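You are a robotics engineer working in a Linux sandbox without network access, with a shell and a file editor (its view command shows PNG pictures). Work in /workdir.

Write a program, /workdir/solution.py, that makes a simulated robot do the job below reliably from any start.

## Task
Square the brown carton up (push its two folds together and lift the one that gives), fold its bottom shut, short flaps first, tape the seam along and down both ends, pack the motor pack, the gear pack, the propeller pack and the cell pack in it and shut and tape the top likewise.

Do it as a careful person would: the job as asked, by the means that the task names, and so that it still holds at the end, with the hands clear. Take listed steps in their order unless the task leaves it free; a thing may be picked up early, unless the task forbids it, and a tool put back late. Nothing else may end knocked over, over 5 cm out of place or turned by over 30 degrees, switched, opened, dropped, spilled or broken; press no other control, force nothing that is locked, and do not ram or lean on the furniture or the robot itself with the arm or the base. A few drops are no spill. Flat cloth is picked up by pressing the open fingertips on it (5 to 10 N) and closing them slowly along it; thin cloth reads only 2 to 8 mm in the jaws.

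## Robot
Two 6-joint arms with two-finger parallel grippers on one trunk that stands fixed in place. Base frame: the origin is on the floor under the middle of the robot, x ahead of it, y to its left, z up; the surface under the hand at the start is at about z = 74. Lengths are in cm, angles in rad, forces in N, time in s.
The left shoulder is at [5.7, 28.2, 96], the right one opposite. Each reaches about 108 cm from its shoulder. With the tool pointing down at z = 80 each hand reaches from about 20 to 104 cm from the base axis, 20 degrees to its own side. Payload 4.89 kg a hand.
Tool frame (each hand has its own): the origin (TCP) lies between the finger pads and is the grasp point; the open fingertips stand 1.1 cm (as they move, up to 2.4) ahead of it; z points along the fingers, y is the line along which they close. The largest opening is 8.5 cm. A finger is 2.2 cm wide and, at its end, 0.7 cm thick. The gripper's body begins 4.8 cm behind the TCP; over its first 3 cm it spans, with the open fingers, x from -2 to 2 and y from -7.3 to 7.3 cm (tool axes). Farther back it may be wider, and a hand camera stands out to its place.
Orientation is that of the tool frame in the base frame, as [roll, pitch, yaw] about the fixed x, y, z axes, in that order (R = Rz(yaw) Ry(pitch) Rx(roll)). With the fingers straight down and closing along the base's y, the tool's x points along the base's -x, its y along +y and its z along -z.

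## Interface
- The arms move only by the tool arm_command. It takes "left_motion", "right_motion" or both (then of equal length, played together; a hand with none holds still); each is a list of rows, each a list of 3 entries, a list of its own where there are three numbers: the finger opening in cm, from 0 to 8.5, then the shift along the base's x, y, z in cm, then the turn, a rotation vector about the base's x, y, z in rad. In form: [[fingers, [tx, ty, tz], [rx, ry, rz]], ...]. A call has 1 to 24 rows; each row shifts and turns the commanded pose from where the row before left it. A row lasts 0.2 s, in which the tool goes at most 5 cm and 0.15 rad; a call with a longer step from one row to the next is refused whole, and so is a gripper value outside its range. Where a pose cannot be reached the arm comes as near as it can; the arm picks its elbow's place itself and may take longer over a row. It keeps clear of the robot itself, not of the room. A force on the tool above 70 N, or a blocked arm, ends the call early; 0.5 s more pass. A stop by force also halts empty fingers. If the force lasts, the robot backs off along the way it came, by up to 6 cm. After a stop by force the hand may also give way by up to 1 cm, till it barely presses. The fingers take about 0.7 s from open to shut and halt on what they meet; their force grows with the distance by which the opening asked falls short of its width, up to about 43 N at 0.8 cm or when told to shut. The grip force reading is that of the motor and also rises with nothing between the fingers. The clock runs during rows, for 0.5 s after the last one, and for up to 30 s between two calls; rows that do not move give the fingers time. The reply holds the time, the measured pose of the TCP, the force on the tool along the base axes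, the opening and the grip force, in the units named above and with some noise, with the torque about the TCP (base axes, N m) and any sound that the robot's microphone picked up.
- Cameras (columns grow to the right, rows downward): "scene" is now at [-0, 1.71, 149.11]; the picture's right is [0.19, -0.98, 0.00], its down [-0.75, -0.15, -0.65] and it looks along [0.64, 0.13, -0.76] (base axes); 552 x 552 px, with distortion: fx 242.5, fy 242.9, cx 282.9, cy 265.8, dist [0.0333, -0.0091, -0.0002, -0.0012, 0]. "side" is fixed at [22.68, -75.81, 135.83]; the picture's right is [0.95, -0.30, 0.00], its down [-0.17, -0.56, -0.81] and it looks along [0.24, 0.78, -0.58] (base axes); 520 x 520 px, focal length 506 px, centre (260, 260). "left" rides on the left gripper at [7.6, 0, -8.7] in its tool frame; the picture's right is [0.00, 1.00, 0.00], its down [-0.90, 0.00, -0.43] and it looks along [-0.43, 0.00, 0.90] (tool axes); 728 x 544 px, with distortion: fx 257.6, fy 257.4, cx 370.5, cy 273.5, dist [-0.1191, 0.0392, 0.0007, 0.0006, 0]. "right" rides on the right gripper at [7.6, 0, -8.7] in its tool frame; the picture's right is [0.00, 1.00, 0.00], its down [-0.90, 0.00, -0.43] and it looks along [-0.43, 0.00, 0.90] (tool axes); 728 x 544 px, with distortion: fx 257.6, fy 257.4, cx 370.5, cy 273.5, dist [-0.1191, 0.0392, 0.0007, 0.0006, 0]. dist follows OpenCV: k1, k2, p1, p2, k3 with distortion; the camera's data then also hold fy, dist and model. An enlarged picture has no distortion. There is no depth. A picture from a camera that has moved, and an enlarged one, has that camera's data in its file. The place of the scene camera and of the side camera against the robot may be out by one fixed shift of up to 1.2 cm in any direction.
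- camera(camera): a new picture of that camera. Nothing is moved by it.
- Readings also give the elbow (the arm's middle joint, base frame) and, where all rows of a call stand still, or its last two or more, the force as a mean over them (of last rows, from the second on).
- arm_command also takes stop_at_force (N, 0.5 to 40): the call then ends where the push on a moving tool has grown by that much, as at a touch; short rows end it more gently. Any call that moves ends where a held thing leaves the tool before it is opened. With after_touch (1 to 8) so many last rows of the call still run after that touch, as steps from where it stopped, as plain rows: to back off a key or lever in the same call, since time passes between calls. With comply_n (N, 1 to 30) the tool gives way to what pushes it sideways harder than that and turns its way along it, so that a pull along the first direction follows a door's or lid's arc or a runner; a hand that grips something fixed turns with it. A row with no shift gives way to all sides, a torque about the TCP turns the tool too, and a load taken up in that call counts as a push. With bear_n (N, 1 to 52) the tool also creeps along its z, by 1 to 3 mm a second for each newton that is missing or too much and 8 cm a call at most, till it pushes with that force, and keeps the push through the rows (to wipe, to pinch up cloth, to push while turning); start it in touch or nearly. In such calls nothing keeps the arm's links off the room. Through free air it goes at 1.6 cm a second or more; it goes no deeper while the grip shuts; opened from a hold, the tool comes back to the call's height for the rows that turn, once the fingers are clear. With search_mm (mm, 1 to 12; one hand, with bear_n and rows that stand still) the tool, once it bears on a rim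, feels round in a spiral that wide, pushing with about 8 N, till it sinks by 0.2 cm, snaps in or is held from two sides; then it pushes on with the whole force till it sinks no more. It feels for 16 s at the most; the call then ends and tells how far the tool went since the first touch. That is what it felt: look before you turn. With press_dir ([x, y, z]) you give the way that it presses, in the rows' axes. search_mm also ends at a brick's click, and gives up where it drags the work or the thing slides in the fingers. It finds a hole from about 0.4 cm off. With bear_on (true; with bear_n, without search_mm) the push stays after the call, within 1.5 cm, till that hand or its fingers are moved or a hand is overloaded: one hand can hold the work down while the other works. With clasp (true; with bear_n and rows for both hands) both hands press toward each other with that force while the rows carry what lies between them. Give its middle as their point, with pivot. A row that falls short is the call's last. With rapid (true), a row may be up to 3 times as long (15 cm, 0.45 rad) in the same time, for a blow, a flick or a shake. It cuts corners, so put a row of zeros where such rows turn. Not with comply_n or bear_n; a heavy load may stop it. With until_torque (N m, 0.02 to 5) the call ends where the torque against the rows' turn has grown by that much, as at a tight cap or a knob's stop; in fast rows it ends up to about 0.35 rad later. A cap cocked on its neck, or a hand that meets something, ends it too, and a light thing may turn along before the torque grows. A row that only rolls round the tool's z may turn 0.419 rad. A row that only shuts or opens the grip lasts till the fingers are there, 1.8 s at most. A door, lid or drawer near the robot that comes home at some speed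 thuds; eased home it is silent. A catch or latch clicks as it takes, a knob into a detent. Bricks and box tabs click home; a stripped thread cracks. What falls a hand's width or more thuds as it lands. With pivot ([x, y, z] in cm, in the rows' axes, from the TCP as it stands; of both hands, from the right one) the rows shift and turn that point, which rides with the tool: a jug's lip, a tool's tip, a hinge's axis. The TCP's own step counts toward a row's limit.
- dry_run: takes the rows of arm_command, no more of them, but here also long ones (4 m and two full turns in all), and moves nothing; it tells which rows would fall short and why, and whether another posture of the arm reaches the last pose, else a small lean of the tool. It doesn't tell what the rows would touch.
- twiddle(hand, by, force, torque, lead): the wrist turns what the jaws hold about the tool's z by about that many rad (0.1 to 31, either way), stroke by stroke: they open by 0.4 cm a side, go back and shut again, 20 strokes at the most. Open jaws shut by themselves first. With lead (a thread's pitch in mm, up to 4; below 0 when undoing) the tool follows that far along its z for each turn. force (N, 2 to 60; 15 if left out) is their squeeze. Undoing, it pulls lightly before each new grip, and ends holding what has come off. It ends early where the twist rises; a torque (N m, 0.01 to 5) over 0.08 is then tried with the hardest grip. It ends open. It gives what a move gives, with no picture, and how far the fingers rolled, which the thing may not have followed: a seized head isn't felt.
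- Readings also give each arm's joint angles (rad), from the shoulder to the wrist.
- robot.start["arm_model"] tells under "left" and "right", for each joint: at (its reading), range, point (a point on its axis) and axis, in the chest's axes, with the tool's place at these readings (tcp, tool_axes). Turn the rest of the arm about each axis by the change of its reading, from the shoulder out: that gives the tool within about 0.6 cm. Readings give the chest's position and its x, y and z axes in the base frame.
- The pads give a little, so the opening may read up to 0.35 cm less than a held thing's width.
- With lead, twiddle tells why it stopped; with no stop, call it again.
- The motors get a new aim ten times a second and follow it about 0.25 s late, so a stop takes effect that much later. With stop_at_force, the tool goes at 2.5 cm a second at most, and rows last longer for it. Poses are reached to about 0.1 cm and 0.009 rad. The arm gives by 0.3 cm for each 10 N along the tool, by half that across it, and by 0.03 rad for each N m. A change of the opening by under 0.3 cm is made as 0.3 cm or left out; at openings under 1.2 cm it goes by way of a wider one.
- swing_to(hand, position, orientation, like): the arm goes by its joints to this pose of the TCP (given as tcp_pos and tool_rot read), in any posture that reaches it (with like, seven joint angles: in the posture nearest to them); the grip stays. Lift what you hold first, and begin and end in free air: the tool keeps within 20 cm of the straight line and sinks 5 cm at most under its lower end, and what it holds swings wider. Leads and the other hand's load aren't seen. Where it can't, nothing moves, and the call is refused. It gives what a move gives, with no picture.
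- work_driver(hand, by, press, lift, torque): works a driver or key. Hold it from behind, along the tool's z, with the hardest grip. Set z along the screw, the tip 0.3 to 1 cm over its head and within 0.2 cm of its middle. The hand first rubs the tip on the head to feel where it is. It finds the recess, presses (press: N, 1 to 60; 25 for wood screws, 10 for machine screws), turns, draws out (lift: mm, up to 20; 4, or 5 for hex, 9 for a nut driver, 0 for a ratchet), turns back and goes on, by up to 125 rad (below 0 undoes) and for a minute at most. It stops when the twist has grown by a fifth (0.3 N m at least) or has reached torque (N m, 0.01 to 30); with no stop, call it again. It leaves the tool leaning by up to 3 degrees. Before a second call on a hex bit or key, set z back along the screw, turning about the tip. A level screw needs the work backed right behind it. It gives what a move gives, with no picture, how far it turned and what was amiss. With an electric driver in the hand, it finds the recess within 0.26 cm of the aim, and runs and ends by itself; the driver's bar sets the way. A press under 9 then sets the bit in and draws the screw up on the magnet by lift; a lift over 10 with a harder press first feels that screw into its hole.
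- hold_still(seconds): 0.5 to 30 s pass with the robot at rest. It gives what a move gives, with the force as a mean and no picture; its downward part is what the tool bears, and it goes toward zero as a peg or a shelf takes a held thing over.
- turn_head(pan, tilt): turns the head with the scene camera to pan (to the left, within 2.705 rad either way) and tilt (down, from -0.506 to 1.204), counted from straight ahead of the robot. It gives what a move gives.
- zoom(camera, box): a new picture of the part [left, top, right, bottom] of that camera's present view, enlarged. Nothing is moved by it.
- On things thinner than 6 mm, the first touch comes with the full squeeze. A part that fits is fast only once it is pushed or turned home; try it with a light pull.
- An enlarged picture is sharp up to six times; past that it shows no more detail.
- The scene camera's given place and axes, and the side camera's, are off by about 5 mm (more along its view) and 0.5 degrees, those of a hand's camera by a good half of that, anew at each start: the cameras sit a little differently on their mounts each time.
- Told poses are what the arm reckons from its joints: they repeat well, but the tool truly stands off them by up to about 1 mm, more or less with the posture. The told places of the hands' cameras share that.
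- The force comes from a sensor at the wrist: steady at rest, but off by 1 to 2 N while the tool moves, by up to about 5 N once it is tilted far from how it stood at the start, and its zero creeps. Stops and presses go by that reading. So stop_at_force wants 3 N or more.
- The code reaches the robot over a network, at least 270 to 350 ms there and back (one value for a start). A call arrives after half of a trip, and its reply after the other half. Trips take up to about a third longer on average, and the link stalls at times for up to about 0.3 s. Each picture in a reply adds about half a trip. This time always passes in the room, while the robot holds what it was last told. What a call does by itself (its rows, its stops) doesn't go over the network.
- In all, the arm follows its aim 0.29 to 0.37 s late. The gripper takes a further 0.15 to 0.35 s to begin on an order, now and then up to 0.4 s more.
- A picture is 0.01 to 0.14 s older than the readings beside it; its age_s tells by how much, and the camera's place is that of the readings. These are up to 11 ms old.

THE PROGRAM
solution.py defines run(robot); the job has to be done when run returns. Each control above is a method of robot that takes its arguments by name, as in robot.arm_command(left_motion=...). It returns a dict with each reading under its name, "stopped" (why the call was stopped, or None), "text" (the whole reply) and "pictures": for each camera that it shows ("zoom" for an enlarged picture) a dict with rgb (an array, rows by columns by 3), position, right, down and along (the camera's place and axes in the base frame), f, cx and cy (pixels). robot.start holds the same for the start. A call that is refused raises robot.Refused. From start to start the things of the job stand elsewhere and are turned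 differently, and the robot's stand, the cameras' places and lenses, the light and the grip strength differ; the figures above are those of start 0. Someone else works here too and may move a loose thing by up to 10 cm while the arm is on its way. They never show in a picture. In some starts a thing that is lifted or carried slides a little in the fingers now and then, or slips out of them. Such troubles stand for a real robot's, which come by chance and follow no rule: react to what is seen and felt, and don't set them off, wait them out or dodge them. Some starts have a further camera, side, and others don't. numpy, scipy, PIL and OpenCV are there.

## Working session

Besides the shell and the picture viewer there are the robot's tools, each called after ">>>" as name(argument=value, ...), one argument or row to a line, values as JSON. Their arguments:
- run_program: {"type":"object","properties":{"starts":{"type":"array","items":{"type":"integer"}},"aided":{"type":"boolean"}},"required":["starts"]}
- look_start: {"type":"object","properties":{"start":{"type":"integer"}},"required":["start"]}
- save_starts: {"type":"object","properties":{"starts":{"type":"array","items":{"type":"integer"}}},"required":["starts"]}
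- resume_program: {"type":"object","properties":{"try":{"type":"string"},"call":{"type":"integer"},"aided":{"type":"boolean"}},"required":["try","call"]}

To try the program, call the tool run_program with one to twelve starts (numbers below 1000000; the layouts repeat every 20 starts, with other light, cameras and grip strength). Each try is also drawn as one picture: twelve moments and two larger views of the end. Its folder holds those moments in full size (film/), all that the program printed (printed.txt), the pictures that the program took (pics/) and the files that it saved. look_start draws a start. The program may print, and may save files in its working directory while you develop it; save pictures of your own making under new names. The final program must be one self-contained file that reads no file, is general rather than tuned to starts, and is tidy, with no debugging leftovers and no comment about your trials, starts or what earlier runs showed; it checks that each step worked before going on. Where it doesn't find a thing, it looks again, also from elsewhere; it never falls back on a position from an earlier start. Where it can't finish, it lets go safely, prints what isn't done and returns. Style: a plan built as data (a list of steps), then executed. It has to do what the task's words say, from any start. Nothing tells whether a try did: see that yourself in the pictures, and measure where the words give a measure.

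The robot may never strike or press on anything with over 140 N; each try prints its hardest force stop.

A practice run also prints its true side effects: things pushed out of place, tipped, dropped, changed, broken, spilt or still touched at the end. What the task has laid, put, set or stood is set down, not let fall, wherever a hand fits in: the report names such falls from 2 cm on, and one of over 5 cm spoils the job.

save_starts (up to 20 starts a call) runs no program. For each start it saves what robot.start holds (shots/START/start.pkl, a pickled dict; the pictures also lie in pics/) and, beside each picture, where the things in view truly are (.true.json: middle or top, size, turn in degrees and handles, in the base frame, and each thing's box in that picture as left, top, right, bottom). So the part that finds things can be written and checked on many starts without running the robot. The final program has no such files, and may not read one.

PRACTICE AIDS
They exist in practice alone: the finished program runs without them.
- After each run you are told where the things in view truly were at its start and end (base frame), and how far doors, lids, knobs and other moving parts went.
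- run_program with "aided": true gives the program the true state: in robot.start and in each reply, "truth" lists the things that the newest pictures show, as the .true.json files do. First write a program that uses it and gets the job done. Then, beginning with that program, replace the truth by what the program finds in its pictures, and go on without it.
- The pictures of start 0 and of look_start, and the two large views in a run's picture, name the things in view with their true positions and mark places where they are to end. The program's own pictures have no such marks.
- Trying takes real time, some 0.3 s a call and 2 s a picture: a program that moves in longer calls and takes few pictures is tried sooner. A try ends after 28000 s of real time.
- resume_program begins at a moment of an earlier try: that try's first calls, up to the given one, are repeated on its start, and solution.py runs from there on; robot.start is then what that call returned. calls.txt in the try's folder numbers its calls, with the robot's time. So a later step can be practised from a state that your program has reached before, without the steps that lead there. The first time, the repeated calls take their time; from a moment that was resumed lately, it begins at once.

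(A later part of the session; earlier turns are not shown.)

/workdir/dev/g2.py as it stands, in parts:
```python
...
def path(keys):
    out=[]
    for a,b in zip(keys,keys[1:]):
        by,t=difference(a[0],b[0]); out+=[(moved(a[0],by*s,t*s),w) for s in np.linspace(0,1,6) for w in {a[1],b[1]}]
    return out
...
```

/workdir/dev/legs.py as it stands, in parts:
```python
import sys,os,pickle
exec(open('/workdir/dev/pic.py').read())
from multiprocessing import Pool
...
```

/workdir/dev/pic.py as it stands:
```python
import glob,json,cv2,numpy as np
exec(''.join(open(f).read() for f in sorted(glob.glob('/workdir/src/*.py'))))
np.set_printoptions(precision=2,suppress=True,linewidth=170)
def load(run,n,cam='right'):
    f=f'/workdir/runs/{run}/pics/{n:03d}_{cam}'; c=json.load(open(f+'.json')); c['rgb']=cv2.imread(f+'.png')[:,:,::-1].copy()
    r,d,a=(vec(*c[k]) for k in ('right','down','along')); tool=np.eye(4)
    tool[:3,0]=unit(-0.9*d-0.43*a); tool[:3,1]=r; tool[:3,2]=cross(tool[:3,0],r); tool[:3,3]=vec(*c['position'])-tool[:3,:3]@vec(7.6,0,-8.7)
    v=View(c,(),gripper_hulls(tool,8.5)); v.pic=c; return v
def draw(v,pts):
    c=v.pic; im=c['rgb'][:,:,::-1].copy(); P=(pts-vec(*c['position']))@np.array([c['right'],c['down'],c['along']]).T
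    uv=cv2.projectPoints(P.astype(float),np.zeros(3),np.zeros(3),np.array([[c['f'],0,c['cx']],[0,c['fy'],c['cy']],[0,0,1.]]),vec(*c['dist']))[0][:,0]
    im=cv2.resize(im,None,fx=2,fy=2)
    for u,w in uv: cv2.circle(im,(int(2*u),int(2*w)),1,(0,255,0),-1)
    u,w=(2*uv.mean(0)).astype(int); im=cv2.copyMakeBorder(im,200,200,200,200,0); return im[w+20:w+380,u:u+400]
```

View /workdir/pics/m.png

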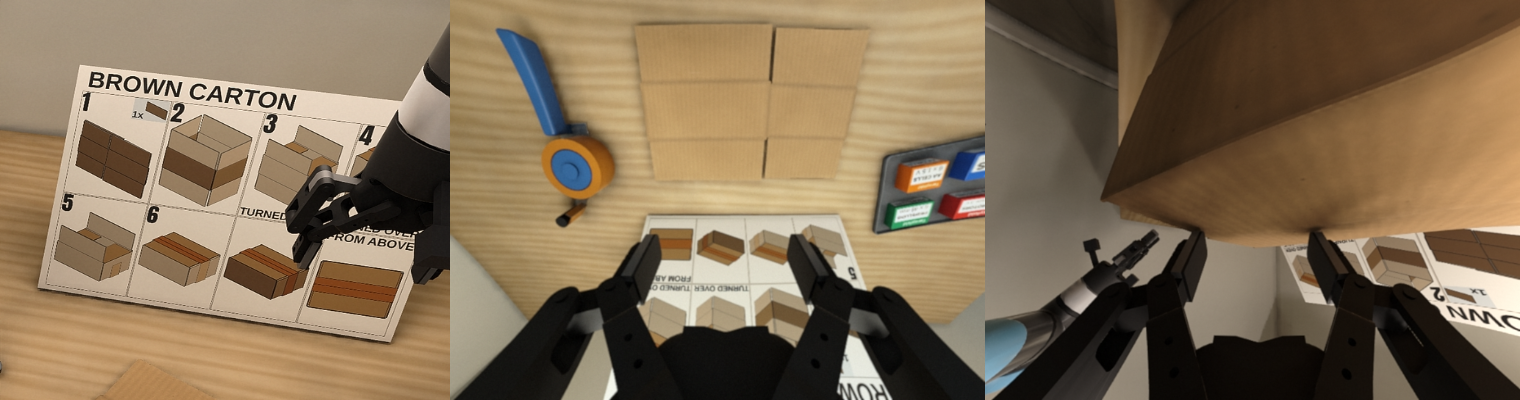

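```bash
cd /workdir && python3 - <<'EOF'
exec(open('/workdir/dev/pic.py').read())
R='099_start423'; ims=[]
for n in (174,180,184,187,192,200,203,207,215,225,228,233,240,250,254,258,261,279,294,297,301,306,312,332):
    c=load(R,n).pic
    im=cv2.resize(c['rgb'][40:440,100:640,::-1],(266,198),interpolation=cv2.INTER_AREA).copy(); cv2.putText(im,f"{n} {[int(x) for x in c['position']]}",(4,16),0,0.5,(255,255,255),2); ims.append(im)
cv2.imwrite('pics/m.png',np.vstack([np.hstack(ims[i:i+6]) for i in range(0,24,6)]))
EOF
sed -n '/    def travel(self, goals/,/^# ---/p' src/a_core.py | head -60
```

```text
    def travel(self, goals, bodies, step=4.5, turn=0.14):
        """Takes hands through free air to their goal keys, by a detour where one is needed."""
        rng = np.random.default_rng(1)
        ends = {hand: joints_for(hand, np.array([self.keys[hand][0], goals.get(hand, self.keys[hand])[0]]))
                for hand in HANDS}
        if any(ends[hand][1, 2] < 0.05 for hand in goals):
            raise Failure("the place is out of reach")
        openings = {hand: goals.get(hand, self.keys[hand])[1] for hand in HANDS}
        at_ends = clearance(ends, {hand: np.full(2, openings[hand]) for hand in HANDS},
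                            self.loads, bodies, goals).min(0)
        best = None
        for attempt in range(600):
            stops = {hand: list(ends[hand]) for hand in HANDS}
            for share in () if attempt == 0 else (0.5,) if attempt < 120 else (0.2, 0.8):
                for hand in HANDS:
                    via = ends[hand][0] + (ends[hand][1] - ends[hand][0]) * (share + rng.uniform(-0.2, 0.2))
                    detour = rng.normal([0, -0.15, 0, 0, 0, 0], 0.2) * rng.uniform(0.2, 1 + attempt / 300)
                    stops[hand].insert(-1, via + detour * (hand in goals))
            joints, room = self.room_on(stops, openings, bodies, goals)
            gone = np.arange(len(room))
            wanted = np.minimum(3.0, np.minimum(at_ends[0] + 0.25 * gone, at_ends[1] + 0.25 * gone[::-1]) - 0.3)
            cost = len(room) + 40 * max(0, (wanted - room).max())
            if (room > np.minimum(wanted, 0.7)).all() and (best is None or cost < best[0]):
                best = cost, joints, cost == len(room)
            if best and (attempt == 0 and best[2] or attempt in (119, 299)):
                break
        if best is None:
            raise Failure("no free way for the arms")
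        self.follow({hand: [(pose, openings[hand]) for pose in skeleton(hand, best[1][hand])[0]] for hand in goals},
                    step, turn)
        self.resume_from_reading(goals)
```

View /workdir/pics/m.png

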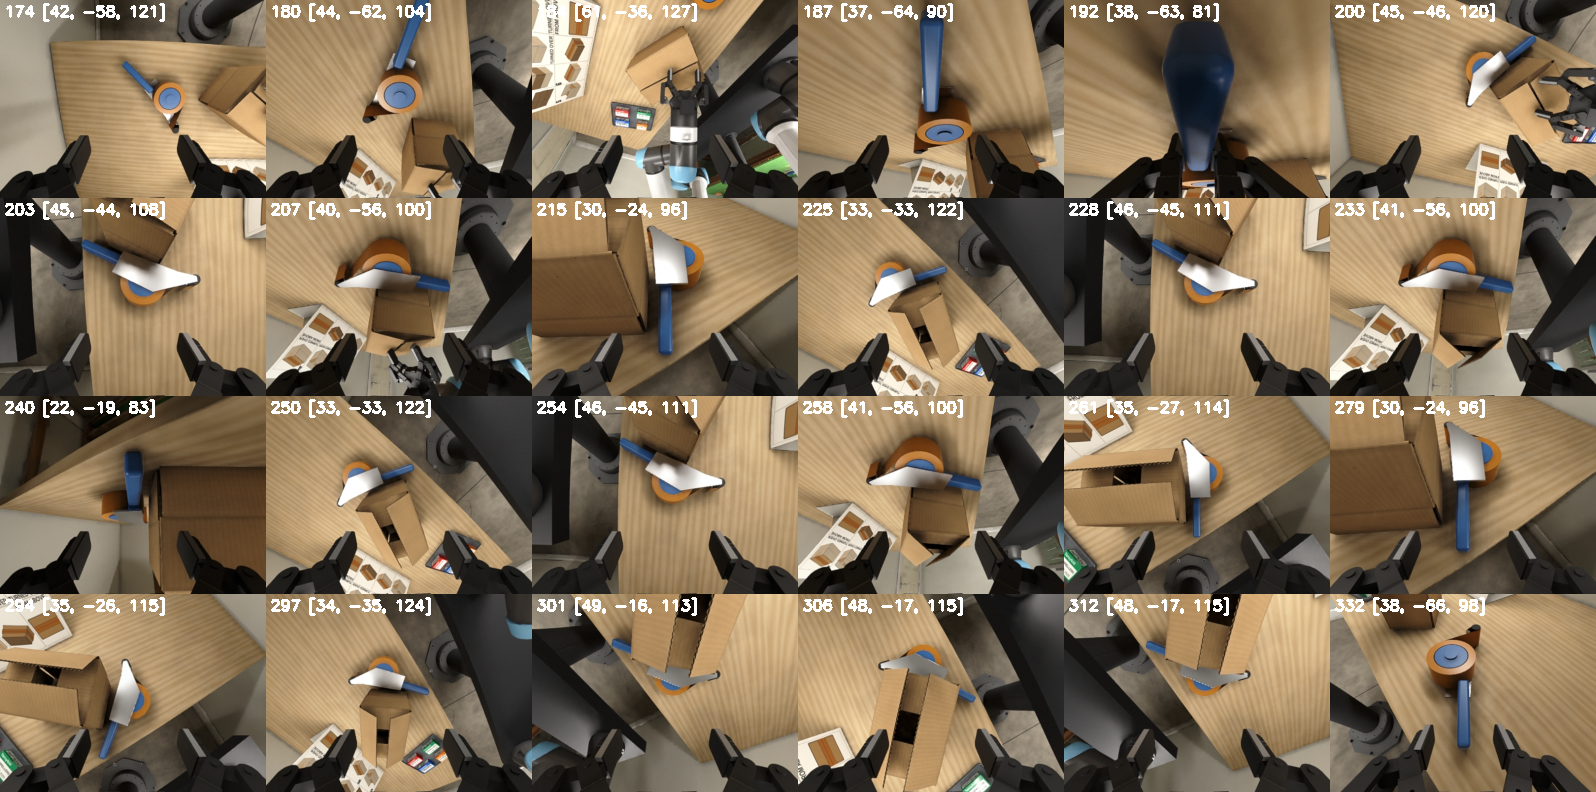

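```bash
cd /workdir && ls -d runs/0[78]*start{3,23,63,83,103,123}/state13.txt 2>/dev/null; python3 - <<'EOF'
import glob,os
P=sorted(int(os.path.basename(f).split('_')[0]) for f in glob.glob('/workdir/runs/099_start423/pics/*.png'))
C=[l.split() for l in open('/workdir/runs/099_start423/calls.txt')]
cams=[c for c in C if c[3]=='camera']
P=[p for p in P if p>0]
print([(p,c[0],c[1]) for p,c in zip(P,cams) if 180<p<210])
print(' '.join(f'{c[0]}:{float(c[1]):.0f}{c[3][0]}' for c in C if 170<int(c[0])<192))
EOF
```

```text
runs/070_start23/state13.txt
[(181, '147', '490.9'), (182, '148', '491.6'), (184, '150', '498.2'), (187, '152', '506.2'), (192, '157', '517.9'), (200, '164', '536.8'), (203, '167', '549.3'), (207, '171', '564.1')]
171:564c 172:582a 173:584a 174:586a 175:592a 176:604a 177:608a 178:609c 179:611a 180:614a 181:617a 182:618a 183:620a 184:623a 185:626a 186:632a 187:632c 188:643a 189:644a 190:645c 191:651a
```

```bash
cd /workdir && md5sum solution.py backup/solution_099.py && diff -r src backup/src_099; wc -l src/*; ls; ls dev
```

```text
2777fb807d04f20af0c5efb160027fc4  solution.py
2777fb807d04f20af0c5efb160027fc4  backup/solution_099.py
diff -r src/d_job.py backup/src_099/d_job.py
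875,876c875,876
<             for part, least_gleam, points in (("seam", 0, [(end * x, 0, 0) for x in np.linspace(1, 8.5, 7)]),
<                                               ("end", 0.1, [(end * 10.7, 0, -z) for z in np.linspace(2, 4.5, 6)])):
---
>             for part, points in (("seam", [(end * x, 0, 0) for x in (1, 3.5, 6, 8.5)]),
>                                  ("end", [(end * 10.7, 0, -z) for z in (2.2, 3.1, 4)])):
880c880
<                 if np.any((abs(redder) + np.maximum(0, brighter - least_gleam) > 0.06).sum(0) < 2):
---
>                 if np.any((abs(redder) + np.maximum(0, brighter) > 0.06).sum(0) < 2):
   447 src/a_core.py
   426 src/b_sight.py
   316 src/c_ways.py
   989 src/d_job.py
    72 src/e_plan.py
  2250 total
backup
dev
pics
runs
shots
solution.py
src
start0
build.py
cam.py
ct.py
dryS.pkl
e1.py
e10.py
e11.py
e12.py
e13.py
e14.py
e15.py
e16.py
e17.py
e18.py
e19.py
e2.py
e20.py
e21.py
e22.py
e23.py
e24.py
e25.py
e26.py
e27.py
e28.py
e29.py
e3.py
e4.py
e5.py
e6.py
e7.py
e8.py
e9.py
ed.py
edge0.pkl
edge1.pkl
edge10.pkl
edge11.pkl
edge12.pkl
edge13.pkl
edge14.pkl
edge15.pkl
edge16.pkl
edge17.pkl
edge18.pkl
edge19.pkl
edge2.pkl
edge3.pkl
edge4.pkl
edge5.pkl
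edge6.pkl
edge8.pkl
edge9.pkl
f0.py
f1.py
f2.py
f3.py
f4.py
f5.py
f6.py
fresh.py
fresh2.py
g1.py
g2.py
g3.py
g4.py
g5.py
g6.py
g7.py
g8.py
h1.py
h2.py
h3.py
i1.py
i2.py
i3.py
i4.py
i5.py
ik.py
j1.py
k1.py
k2.py
k3.py
k4.py
k5.py
k6.py
k7.py
kin.py
l1.py
l2.py
last.sh
lay0.pkl
lay1.pkl
lay10.pkl
lay11.pkl
lay12.pkl
lay13.pkl
lay14.pkl
lay15.pkl
lay16.pkl
lay17.pkl
lay18.pkl
lay19.pkl
lay2.pkl
lay3.pkl
lay4.pkl
lay5.pkl
lay6.pkl
lay7.pkl
lay8.pkl
lay9.pkl
legs.py
lib0.py
mcgun.py
model.py
mont.py
o1.py
o2.py
off.py
pic.py
refold.py
sheet.py
slip.py
sum.py
t1.py
t2.py
t3.py
t367.py
t4.py
t5.py
t6.py
t_agree.py
t_agree2.py
t_agree3.py
t_agree4.py
tab.py
tail.py
topdown.py
v1.py
v2.py
v3.py
v4.py
v5.py
vis.py
walls.py
wrap.py
x1.py
x2.py
x20.py
x21.py
x22.py
x3.py
x4.py
x5.py
x6.py
x7.py
x8.py
x9.py
```

```bash
cd /workdir && cat src/e_plan.py
```

```text
# ------------------------------------------------------------------ the plan

class Step:
    """After a failure these hands withdraw, and the plan goes on so many steps further back."""

    def __init__(self, what, action, *arguments, hands=HANDS, back=0, needed=True):
        self.what, self.action, self.arguments = what, action, arguments
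        self.hands, self.back, self.needed = hands, back, needed


def closing(end, folds):
    return [Step(f"have the carton in its place for the {end}", Job.ready_carton, end, folds),
            Step(f"have the tape gun at hand for the {end}", Job.ready_gun),
            Step(f"fold the {end}'s short flaps", Job.fold_short_flaps, back=2),
            Step(f"fold the {end}'s long flaps", Job.fold_long_flaps, back=3),
            Step(f"have the tape gun at hand while holding the {end}", Job.ready_gun, back=4),
            Step(f"see where the {end}'s seam lies", Job.see_seam, back=5),
            Step(f"take the tape gun for the {end}", Job.take_gun, hands=["right"], back=2),
            Step(f"tape the {end}", Job.tape, hands=["right"], back=3),
            Step(f"put the tape gun back after the {end}", Job.put_gun_back, hands=["right"], needed=False),
            Step(f"check the {end}'s tape", Job.check_tape, back=9)]


def packing(name):
    return [Step(f"have the carton in its place for the {name}", Job.ready_carton, "top", 2),
            Step(f"have the {name} at hand", Job.ready_pack, name, hands=["left"]),
            Step(f"pack the {name}", Job.pack, name, hands=["left"], back=2)]


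PLAN = [
    Step("find the things", Job.survey),
    Step("choose where to work", Job.choose_places),
    Step("slide the tray aside if it is in the way", Job.slide_tray_aside),
    Step("make room round the flat carton", Job.make_room),
    Step("square the carton up", Job.square_up, back=1),
    Step("turn it bottom up", Job.carry, "turning", 1),
    *closing("bottom", 0),
    Step("take the carton to where it can be turned", Job.carry, "turning", 0),
    Step("lay it on its side", Job.carry, "turning", 1),
    Step("stand it upright", Job.carry, "turning", 1),
    *(step for name in PACKS for step in packing(name)),
    *closing("top", 2),
    Step("slide the tray back if it was moved", Job.slide_tray_back, needed=False),
    Step("take the hands clear", Job.go_home),
]
TRIES = 5


def run(robot):
    job, number, failures, undone = Job(robot), 0, [0] * len(PLAN), set()
    while number < len(PLAN):
        step = PLAN[number]
        try:
            step.action(job, *step.arguments)
            undone.discard(step)
            number += 1
        except (Failure, robot.Refused) as failure:
            print(f"Could not {step.what}: {failure}.")
            failures[number] += 1
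            with suppress(Failure, robot.Refused):
                job.withdraw(step.hands)
            if failures[number] < TRIES:
                number -= step.back
                continue
            with suppress(Failure, robot.Refused):
                job.let_go()
            given_up = PLAN[number:] if step.needed else [step]
            undone.update(given_up)
            number += len(given_up)
    print("Not done: " + "; ".join(step.what for step in PLAN if step in undone) + "." if undone else "Done.")
```

```bash
cd /workdir && sed -n 1,520p src/d_job.py
```

```text
# ------------------------------------------------------------------ the carton's states

SPRUNG_BACK = {AJAR: [(0, 0, 0), (0, -6, -6), (0, -6, 6), (0, 6, -6), (28, 0, 0), (55, 0, 0), (84, 0, 0), (55, 27, 0),
                      (84, 27, 0)],
               1 + AJAR: [(90, 52, 0), (90, 52, 27), (90, 52, 52), (90, 88, 88)]}


class Carton:
    """Where the carton is, how often it has been rolled by a quarter, and how many pairs of flaps are folded."""

    def __init__(self, pose, turns=None, folds=0):
        self.pose, self.turns, self.folds = pose, turns, folds
        self.stages = min(folds, 2), max(folds - 2, 0)
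        bottom, top = (UPRIGHT if stage == 2 else BOTTOM_UP for stage in self.stages)
        self.front, self.back, self.height, self.over = {
            None: (12.1, 12.1, 0, 1.3), 0: (bottom, top, LYING, LYING), 1: (LYING, LYING, top, bottom),
            2: (top, bottom, LYING, LYING), 3: (LYING, LYING, bottom, top)}[turns]
        self.length = 36.2 if turns is None else 21.7

    def at(self, pose, quarters=0):
        return Carton(pose, self.turns + quarters if quarters else self.turns, self.folds)

    def folded(self, folds):
        return Carton(self.pose, self.turns, folds)

    def body(self):
        frame = self.pose @ shift(y=(self.front - self.back) / 2)
        return block(frame, self.length, self.front + self.back, self.height + self.over)

    def outline(self):
        """Points on its outline, in the frame that lies in the middle of its walls."""
        return np.array([(x * self.length / 2, y, z) for x in (-1, 0, 1) for y in (self.front, 0, -self.back)
                         for z in (self.over, -self.height)])

    def looks(self):
        """The ways in which it may look. Its corners never stay quite square, least of all just after squaring."""
        if self.turns is None:
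            return [flat_carton_look()]
        looks = []
        for angle in (72, 79, 86) if self.turns == 0 else (87.5 if self.folds else 89.5,):
            skew = np.eye(4)
            skew[0, 2], skew[2, 2] = -cos(angle), sin(angle)
            frame = shift(z=self.height * sin(angle)) @ spin("x", 90 * self.turns) @ skew
            looks += [carton_look(self.stages, bends).placed(frame) for bends in SPRUNG_BACK.get(self.folds % 2, [()])]
        return looks

    def find(self, views, reach, swing, step, share):
        """Flaps that are ajar are only guessed at, so less is asked of the fit then."""
        pose, fit = max((look.find(views, self.pose, reach, swing, step, share=share) for look in self.looks()),
                        key=lambda found: found[1])
        return pose, fit + 0.08 * (self.folds % 1 == AJAR)


# ------------------------------------------------------------------ the tape gun at work

class Roller:
    """Leads the gun by what its roller feels. A station is (x, z, pitch) in the frame of the carton's top.

    The tape sticks where the roller bears on it with some 4 N, and is heard to rip off the roll then.
    """

    def __init__(self, arms, top, grasp):
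        self.arms, self.top, self.grasp = arms, top, grasp
        self.at, self.free, self.parted = None, np.zeros(3), False

    def move(self, *stations, step=0.8):
        self.arms.follow({"right": [taping_key(self.top, self.grasp, *at) for at in stations]}, step, 0.07)
        self.at = vec(*stations[-1])

    def push(self, normal):
        """The force with which a face bears on the roller; its normal is given as (x, z)."""
        return ((self.arms.force("right") - self.free) @ self.top[:3, :3])[::2] @ normal

    def corrected(self, station, normal, force, stiffness):
        """The station, set deeper or less deep by what the push now lacks."""
        return vec(*station) - np.append(normal, 0) * np.clip((force - self.push(normal)) / stiffness, -0.35, 0.35)

    def settle(self, normal, force, stiffness):
        """Goes deeper till the push is there, or till a fair push grows no more because the carton gives way."""
        last = -math.inf
        for _ in range(12):
            push = self.push(normal)
            if push > force - 1 or 3.5 < push < last + 0.2:
                return
            self.move(self.corrected(self.at, normal, force, stiffness))
            last = push
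        raise Failure("the roller found nothing firm to bear on")

    def tape_wall(self, end, start, stop, pitch):
        """Begins in the air, off the end wall."""
        normal, self.free = vec(end, 0), self.arms.force("right")
        for force in (6, 7.5, 9):
            self.arms.sounds.clear()
            self.move((end * (WALL + 0.3), start, pitch))
            self.settle(normal, force, 9)
            for z in np.linspace(start, stop, 4)[1:]:
                self.move(self.corrected((self.at[0], z, pitch), normal, force, 25))
            if "rip" in self.arms.sounds:
                return
            self.move((end * (WALL + 1), stop, pitch), (end * (WALL + 1), start, pitch), step=1.5)
        raise Failure("the tape did not take hold on the carton's end")

    def climb(self):
        """Goes on up the first wall and over its edge; higher if the roller catches there."""
        for z in np.arange(ROLLER_RADIUS + 0.5, 4, 0.5):
            self.move((self.at[0], z, 93), (HALF_LENGTH - 0.5, z, 90))
            if self.push(vec(1, 0)) < 2.5:
                return
        raise Failure("the roller did not get over the carton's edge")

    def tape_top(self, *stations):
        normal = vec(0, 1)
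        self.arms.sounds.clear()
        for x, pitch in stations:
            self.settle(normal, 6.5, 25)
            self.move(self.corrected((x, self.at[1], pitch), normal, 9, 45), step=1.0)
        self.parted |= "snap" in self.arms.sounds
        if "rip" not in self.arms.sounds:
            raise Failure("the tape did not stick to the flaps")

    def cut(self):
        """Steepens the gun till its blade parts the tape, and takes it off the carton."""
        x, z, _ = self.at
        del self.arms.sounds[:-1]    # only the last sound tells whether the strip still hangs on the roll
        for pitch in (43, 49, 55, 61, 68):
            self.move((x - (pitch - 43) / 25, z, pitch))
            if "snap" in self.arms.sounds:
                self.move((x - 3, z, pitch), (x - 4, 4, 55), step=2.5)
                return
        raise Failure("the tape was not cut")


# ------------------------------------------------------------------ the job

HOME = {"left": (shift(42, 36, 120) @ leaning(180, 15), OPEN), "right": (shift(40, -48, 120) @ leaning(180, 15), OPEN)}
LIKE, FAINTLY_LIKE = 0.28, 0.18    # the least fit of a look that counts as the thing
TIGHT = -0.6    # the least room that will do, since balls overstate the hands
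STACK, OVER_FLAPS = 8.2, 19    # how high the packs may be piled, and how high they are brought in
PACK_ENDS = dict(zip(PACKS, (1, -1, 1, -1)))    # they make two piles, one toward each end of the carton
CREEP = {BOTTOM_UP: shift(-1) @ spin("z", 5), UPRIGHT: shift()}    # how the carton yields as short flaps are folded
USUAL_GRIPS, GRIP_SPREAD = (33, -10, 33, 12), (2.5, 15, 2.5, 15)
USUAL_GUN, GUN_SPREAD = (26, 0, -15), (9, 6, 30)    # the hand's lean; how the gun is drawn back and turned


def viewing_key(point, distance, bearing, lean):
    """The key from which the hand's camera sees a point from so far, beside the fingers."""
    return shift(*point) @ leaning(bearing, lean) @ shift(distance * sin(8) - 7.6, 0, 8.7 - distance * cos(8)), OPEN


def first_keys(leg):
    return {hand: keys[0] for hand, keys in leg.items()}


def lying_flat(name, pose):
    """The nearest pose in which a thing lies on the table, right side up."""
    return place(*spot_of(pose)) @ shift(z=-FALLEN_LOOKS[name].points[:, 2].min())


def lies_flat(name, pose):
    return apart(pose, lying_flat(name, pose), 10) < 0.1


class Job:
    """Things are where they were last seen or put, but those that are held or may have moved are unsure."""

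    def __init__(self, robot):
        self.robot, self.arms = robot, Arms(robot)
        self.things, self.unsure, self.homes, self.places, self.carton = {}, set(), {}, {}, None
        self.held, self.grasp, self.picked_at = None, None, None
        self.missed = []    # the grasps that have failed since the last one that held
        self.stand = None    # where the carton belongs for the work in hand
        self.fallen_in = []    # packs that were found lying in the carton, once for each time
        self.spread = 0.0    # how far the long flaps have been bent outward
        self.mounts = {hand: (np.zeros(3), 0.0) for hand in HANDS}
        self.unloaded = None    # while the left hand holds the flaps down, what it read when it was free

    # ---- what is in the way

    def fixtures(self, *but):
        return [body for name in BODIES if name in self.things and name not in (*but, *self.unsure)
                for body in BODIES[name](self.things[name])]

    def obstacles(self, *but):
        return self.fixtures(*but) + ([self.carton.body()] if self.carton else [])

    def surroundings(self, name):
        if name not in PACKS:
            return self.obstacles(name)
        middle, others = self.things[name][:3, 3], PACKS.keys() & self.things.keys() - {name, *self.unsure}
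        return (self.fixtures("tray") + [pack_body(other, self.things[other]) for other in others]
                + container(self.things["tray"], 19, 25, 1.4, middle)
                + container(self.carton.pose, 21.7, 15.7, 15, middle))

    def table_room(self, points):
        return -distance_to([block(self.things["table"], *TABLE_SIZE, 100)], points).max()

    def above(self, key, height):
        """The key raised by so much, or as far as is needed to be above a carton that is close by."""
        if self.carton and distance_to([self.carton.body()], key[0][:3, 3]) < 5:
            height = max(height, TABLE + self.carton.height + self.carton.over + 5 - key[0][2, 3])
        return raised(key, height)

    def travel(self, goals, *pace):
        self.arms.travel(goals, self.obstacles(), *pace)

    # ---- seeing

    def views(self, *cameras):
        arms = self.arms
        balls, views = {}, []
        for hand in HANDS:
            centres, radii = balls_of(hand, joints_for(hand, arms.pose(hand)[None]),
                                      vec(arms.width(hand)), arms.loads[hand])
            balls[hand] = np.column_stack([centres[0], radii])
        for camera in cameras:
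            in_the_way = np.vstack([balls[hand][:WRIST_BALLS if hand == camera else None] for hand in HANDS])
            hulls = gripper_hulls(arms.pose(camera), arms.width(camera)) if camera in HANDS else ()
            views.append(View(self.robot.camera(camera=camera)["pictures"][camera], in_the_way, hulls))
            if camera in HANDS:
                views[-1].position -= arms.pose(camera)[:3, :3] @ self.mounts[camera][0]
        return views

    def calibrate(self, hand, picture):
        """The fingertips in a hand's picture show how far its camera is from where it is told to be."""
        pose = self.arms.pose(hand)
        seen, fit = fingertips_look(self.arms.width(hand)).find([View(picture)], pose, 1.0, 0, 0.16, rise=1.2)
        if fit > max(LIKE, self.mounts[hand][1]):
            self.mounts[hand] = carried(np.linalg.inv(pose), seen[:3, 3]), fit

    def go_and_view(self, hands, point, distance, bearings, lean, leeway=(45, 10)):
        """Views of a point from these hands, each from about its bearing; none if there is no room for that."""
        def keys(farther, *settings):
            return {hand: viewing_key(point, distance + max(0, farther), *attitude)
                    for hand, *attitude in zip(hands, settings[::2], settings[1::2])}

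        def room_of(*settings):
            leg = {hand: [key] for hand, key in keys(*settings).items()}
            return room_along([leg], self.arms.keys, self.obstacles())

        def room_and_sight(*settings):
            cameras = [carried(pose, HAND_BALLS[0, :3]) for pose, _ in keys(*settings).values()]
            return np.append(room_of(*settings),
                             distance_to(screens, np.linspace(point, cameras, 10)[2:]).clip(-1).min())

        top = self.carton.height + self.carton.over
        screens = self.fixtures("tray", GUN) + container(self.carton.pose, 21.7, 15.7, top, point)
        settings, _ = search(room_and_sight, [0] + [value for bearing in bearings for value in (bearing, lean)],
                             [6, *leeway * len(hands)], 5, 30)
        if room_of(*settings).min() < TIGHT:
            return []
        self.travel(keys(*settings))
        return self.views(*hands)

    def survey(self):
        arms = self.arms
        for hand in HANDS:
            self.calibrate(hand, self.robot.start["pictures"][hand])
        arms.follow({hand: [raised(key, max(0, 114 - key[0][2, 3]))] for hand, key in arms.keys.items()}, 4.9)
        arms.travel(HOME, [block(place(130, 0, 0), 180, 300, 28)])
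        wanted = {"flat": (flat_carton_look(), place(60, -20, 90), 42, 100, 1.5),
                  "tray": (tray_look(), place(60, 15, 0), 35, 90, 2),
                  "leaflet": (leaflet_look(), place(75, -10, 0), 40, 70, 2.5),
                  "table": (table_look(), place(75, -15, 0), 39, 60, 3),
                  GUN: (LOOKS[GUN], place(65, -55, 0), 45, 100, 1.5)}
        for pan in (-0.2, -0.6, 0.2):
            self.robot.turn_head(pan=pan, tilt=0.9)
            views = self.views("scene", *HANDS)
            for name, (look, *search_range) in list(wanted.items()):
                pose, fit = look.find(views[:1], *search_range)
                if fit > LIKE:
                    closer, fit = look.find(views[1:], pose, 3, 5, 0.6)
                    self.things[name] = closer if fit > LIKE else pose
                    del wanted[name]
            if not wanted:
                self.carton = Carton(self.things.pop("flat"))
                return
        raise Failure("not found: " + ", ".join(wanted))

    def see_carton(self, free=HANDS, in_doubt=False):
        """Looks from where the hands are; unless that clearly shows the expected, the free ones look from above."""
        carton, views = self.carton, self.views(*HANDS)
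        pose, fit = carton.find(views, 6, 15, 1.0, 0.15)
        if in_doubt or fit < LIKE or apart(pose, carton.pose, 10) > 1.8:
            middle = carton.pose[:3, 3] + Z * (carton.height + carton.over)
            bearings = [yaw_of(carton.pose) + bearing for bearing in ((0, 180) if free == HANDS else (-105,))]
            views += self.go_and_view(free, middle, 36, bearings, 25)
            pose, fit = carton.find(views, 5, 12, 1.0, 0.3)
            if free == HANDS or self.held in PACKS:
                elsewhere, better = carton.find(views, 15, 45, 1.2, 0.3)
                pose, fit = (elsewhere, better) if better > fit + 0.03 else (pose, fit)
            if fit < 0.45 * LIKE:
                raise Failure("the carton is not to be seen as it should be")
        self.carton = carton.at(pose)
        return apart(pose, carton.pose, 10)

    def see_carton_in_place(self, free=HANDS):
        change = self.see_carton(free)
        if apart(self.carton.pose, self.stand, 10) > 5:
            raise Failure("the carton has left its place")
        return change

    def clear_way_for(self, name):
        """Sends the hand home that is not needed for this thing, unless it holds the flaps down."""
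        if self.unloaded is None:
            self.travel({hand: HOME[hand] for hand in HANDS if hand != hand_for(name)})

    def search_for(self, name):
        """Looks from high above its last and first places, then round the carton, and at a find from two sides."""
        hand, look, last = [hand_for(name)], FALLEN_LOOKS[name], self.things[name]
        rests, unlike = (GUN_RESTS, self.fixtures(GUN)) if name == GUN else (PACK_RESTS, self.fixtures("tray"))
        self.unsure.add(name)
        self.clear_way_for(name)
        places = [(last[:3, 3], 14), (last[:3, 3], 32), (self.homes.get(name, last)[:3, 3], 26)]
        for point, reach in places + [(point, 26) for point in carried(self.carton.pose, ring((0, 0, 0), 20, 4))]:
            overview = self.go_and_view(hand, vec(*point[:2], TABLE + 2), 45, [180], 0, (45, 22))
            pose, fit = look.find_fallen(overview, point, reach, rests, unlike, self.things["table"])
            if fit < 0.5 * FAINTLY_LIKE:
                continue
            middle = carried(pose, look.points.mean(0))
            views = [view for bearing in (120, 240)
                     for view in self.go_and_view(hand, middle, 30, [bearing], 15, (30, 20))]
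            pose, fit = look.find_fallen(views, middle, 4, rests, unlike, self.things["table"])
            if fit > FAINTLY_LIKE and look.rank(overview, pose[None], 0.6, 0.25)[1] > 0.4 * FAINTLY_LIKE:
                flat, fit = LOOKS[name].find(views, lying_flat(name, pose), 1.5, 5, 0.4, 0.8 * (name in PACKS))
                self.things[name] = flat if fit > LIKE and apart(pose, flat, 12) < 2.6 else pose
                self.unsure.remove(name)
                return
        raise Failure(f"the {name} is not to be seen")

    def see_thing(self, name):
        """Looks from where the hand is, and searches unless that shows the expected. Tells how far it has moved."""
        known = self.things[name]
        from_above = name == GUN and lies_flat(name, known)
        look, like = (LOOKS[name], LIKE) if from_above else (FALLEN_LOOKS[name], FAINTLY_LIKE)
        pose, fit = look.find(self.views(hand_for(name)), known, 3, 10, 0.5, share=0.4)
        if name in self.unsure or fit < like or apart(pose, known, 5) > 2.8:
            self.search_for(name)
        else:
            self.things[name] = pose
        return np.linalg.norm(carried(self.things[name] - known, look.points.mean(0)))

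    def approach(self, legs_for, see):
        """Goes to where the legs begin, and again till a look from there shows nothing new."""
        change = math.inf
        for _ in range(5):
            legs = legs_for()
            self.travel(first_keys(next(iter(legs.values()))))
            if change < 2:
                return legs
            change = see()
        raise Failure("what the hands went for is not where they looked for it")

    # ---- taking, setting down and sliding things

    def grasps_with_room(self, name, pose, grasps):
        """Pairs of room and grasp, for a thing in this pose."""
        def room_of(grasp):
            key = pose @ grasp, openings(name, grasp)[0]
            way = [key, backed(key, 5), self.above(backed(key, 5), 5)]
            return room_along([{hand_for(name): way}], self.arms.keys, bodies)

        bodies = self.surroundings(name) + (gun_bodies(pose)[:2] if name == GUN else [])
        return [(room_of(grasp), grasp) for grasp in grasps]

    def best_grasp(self, name, grasps, trouble=lambda grasp: 0):
        """The one with the most room and the least trouble, and its room. Having failed counts as trouble."""
        def worth(room, grasp):
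            misses = sum(np.allclose(grasp, other) for other in self.missed)
            return merit(room) - trouble(grasp) - 1.5 * misses - 100 * (room.min() < TIGHT)

        room, grasp = max(self.grasps_with_room(name, self.things[name], grasps), key=lambda entry: worth(*entry))
        return grasp, room.min()

    def take(self, name, choose):
        """Grips a thing. Choose gives a grasp, and the room that it leaves, for where the thing lies now."""
        arms, hand = self.arms, hand_for(name)

        def legs_for():
            self.grasp, room = choose()
            if room < TIGHT:
                raise Failure(f"there is no room to take the {name} where it lies")
            key = self.things[name] @ self.grasp, openings(name, self.grasp)[0]
            return {"above": {hand: [self.above(backed((key[0], OPEN), 5), 5)]},
                    "near": {hand: [backed(key, 5)]}, "down": {hand: [key]}}

        legs = self.approach(legs_for, lambda: self.see_thing(name))
        self.homes.setdefault(name, self.things[name])
        self.unsure.add(name)
        self.missed.append(self.grasp)
        arms.follow_gently(legs["near"], 0.5, 8)
        touched = arms.follow(legs["down"], 0.5, stop_at_force=8)
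        if touched and apart(arms.pose(hand), legs["down"][hand][0][0], 0) > 0.6:
            raise Failure(f"the fingers met something on their way to the {name}")
        arms.grip(hand, openings(name, self.grasp)[1])
        if abs(arms.width(hand) - spans(name, self.grasp)[1]) > 0.6 or arms.width(hand) < arms.keys[hand][1] + 0.15:
            raise Failure(f"the fingers did not close on the {name}")
        self.missed.clear()
        self.held, self.picked_at, arms.loads[hand] = name, arms.keys[hand], load_of(name, self.grasp)

    def set_down(self, key, slack=3.0):
        """Lowers what is held till it bears on something, at most so far above the key, lets go of it and leaves."""
        arms, name, hand = self.arms, self.held, hand_for(self.held)
        if not arms.follow({hand: [raised(key, -2.5)]}, 0.45, stop_at_force=8 if name == GUN else 4):
            raise Failure(f"there is nothing to set the {name} on")
        if arms.pose(hand)[2, 3] > key[0][2, 3] + slack:
            raise Failure(f"something is in the {name}'s way")
        self.things[name], self.held = arms.pose(hand) @ np.linalg.inv(self.grasp), None
        self.unsure.remove(name)
        arms.release(hand, openings(name, self.grasp)[0])
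        near = backed(arms.keys[hand], 5)
        arms.follow({hand: [near, self.above(near, 5)]}, 3)

    def empty_hands(self):
        """Takes what is held back to where it came from."""
        if self.held and self.picked_at is None:
            self.lay_gun_down()
        elif self.held:
            self.travel({hand_for(self.held): raised(self.picked_at, 20)}, 3, 0.1)
            self.set_down(self.picked_at, 20)

    def drag(self, hand, outline, bodies, room_at, usual, spread):
        """Presses the shut fingers on what has this outline, and draws it to where it has room.

        Gives the shift, which is about the usual one, or None if there is no room for any.
        """
        arms, top = self.arms, vec(*outline.mean(0)[:2], outline[:, 2].max())

        def keys(x, y, bearing, lean):
            return [touching(shift(*top), at, leaning(bearing, lean), 0) for at in ((0, 0, 2), (0, 0, 0), (x, y, 0))]

        def room_of(x, y, *attitude):
            way, passing = keys(x, y, *attitude), np.array([outline + vec(x, y, 0) * share for share in (0.4, 0.7, 1)])
            rooms = room_at(shift(x, y)), 3 * distance_to(bodies, passing).min() + 1, self.table_room(passing[-1])
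            return np.append(room_along([{hand: [self.above(way[0], 6), *way]}], arms.keys, bodies), rooms)

        (x, y, *attitude), room = search(room_of, (*usual, 180, 5), (spread, spread, 60, 16))
        if room < TIGHT:
            return None
        near, *_ = keys(x, y, *attitude)
        self.travel({hand: self.above(near, 6)})
        arms.follow({hand: [near]})
        unloaded = arms.force(hand)
        if not arms.follow({hand: [raised(near, TABLE - top[2] - 2)]}, 0.3, stop_at_force=3):
            raise Failure(f"the {hand} hand found nothing to press on")
        arms.press(hand, 10, unloaded)
        arms.follow_gently({hand: [(shift(x, y) @ arms.keys[hand][0], 0.0)]}, 0.5)
        arms.follow({hand: [raised(arms.keys[hand], 1), self.above(arms.keys[hand], 8)]})
        return shift(x, y)

    def slide_free(self, name, grasps):
        """Draws a thing to where one of the grasps has room. Tells whether that could be done."""
        def room_at(by):
            return max(room.min() for room, _ in self.grasps_with_room(name, by @ pose, grasps))

        pose = self.things[name]
        self.unsure.add(name)
        by = self.drag(hand_for(name), carried(pose, FALLEN_LOOKS[name].points[::3]), self.surroundings(name),
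                       room_at, (0, 0), 11 if name == GUN else 4)
        if by is None:
            self.unsure.remove(name)
        else:
            self.things[name] = by @ pose
            self.search_for(name)
        return by is not None

    def slide_tray(self, goal):
        for _ in range(3):
            tray = self.things["tray"]
            by, _ = difference(tray, goal)
            if np.linalg.norm(by) < 2.5:
                return
            rim = carried(tray, np.array(corners_of(19, 25, 1.4)))
            self.drag("left", rim, self.obstacles("tray"), lambda by: 5, by[:2], 0.1)
            pose, fit = LOOKS["tray"].find(self.go_and_view(["left"], goal[:3, 3], 45, [180], 0), goal, 22, 40, 2)
            if fit < LIKE:
                raise Failure("the tray is not to be seen")
            self.things["tray"] = pose
        raise Failure("the tray does not slide to its place")

    def slide_tray_aside(self):
        if "tray" in self.places:
            self.homes.setdefault("tray", self.things["tray"])
            self.slide_tray(self.places["tray"])

    def slide_tray_back(self):
        """The carton, which stands there, is slid away first."""
        if "tray" in self.places:
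            self.see_carton()
            outline = carried(self.carton.pose @ shift(z=self.carton.height), self.carton.outline())
            home = [block(self.homes["tray"], 19, 25, 20)]
            if distance_to(home, outline).min() < 2:
                usual = difference(self.carton.pose, self.places["turning"])[0][:2]
                by = self.drag("right", outline, self.fixtures(),
                               lambda by: distance_to(home, carried(by, outline)).min() - 3, usual, 12)
                if by is None:
                    raise Failure("there is no other place for the carton")
                self.carton = self.carton.at(by @ self.carton.pose)
                self.see_carton(in_doubt=True)
            self.slide_tray(self.homes["tray"])

    # ---- choosing places

    def standing_room(self, carton):
        """The carton's room among the other things, and on the table."""
        points = carried(carton.pose @ shift(z=carton.height), carton.outline())
        return vec(distance_to(self.fixtures(), points).min() - 1, self.table_room(points) + 1)

    def standing_up_room(self, gun, grasp, carton, keys, draw, turn):
        way = standing_keys(gun, grasp, draw, turn)
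        return room_along([{"right": [raised(way[0], 8), *way[::2]]}], keys, self.fixtures(GUN) + [carton.body()],
                          {"right": load_of(GUN, grasp)})

    def working_room(self, height, x, y, yaw, gun_lean):
        pose, grasp = place(x, y, yaw), gun_grasp(gun_lean)
        crept = pose @ CREEP[height]
        bodies, holding = self.fixtures(GUN), {"right": load_of(GUN, grasp)}
        legs = [*short_flap_legs(pose, height).values(), *long_flap_legs(crept, height).values()]
        if height == UPRIGHT:    # packing needs reach, and some to spare
```

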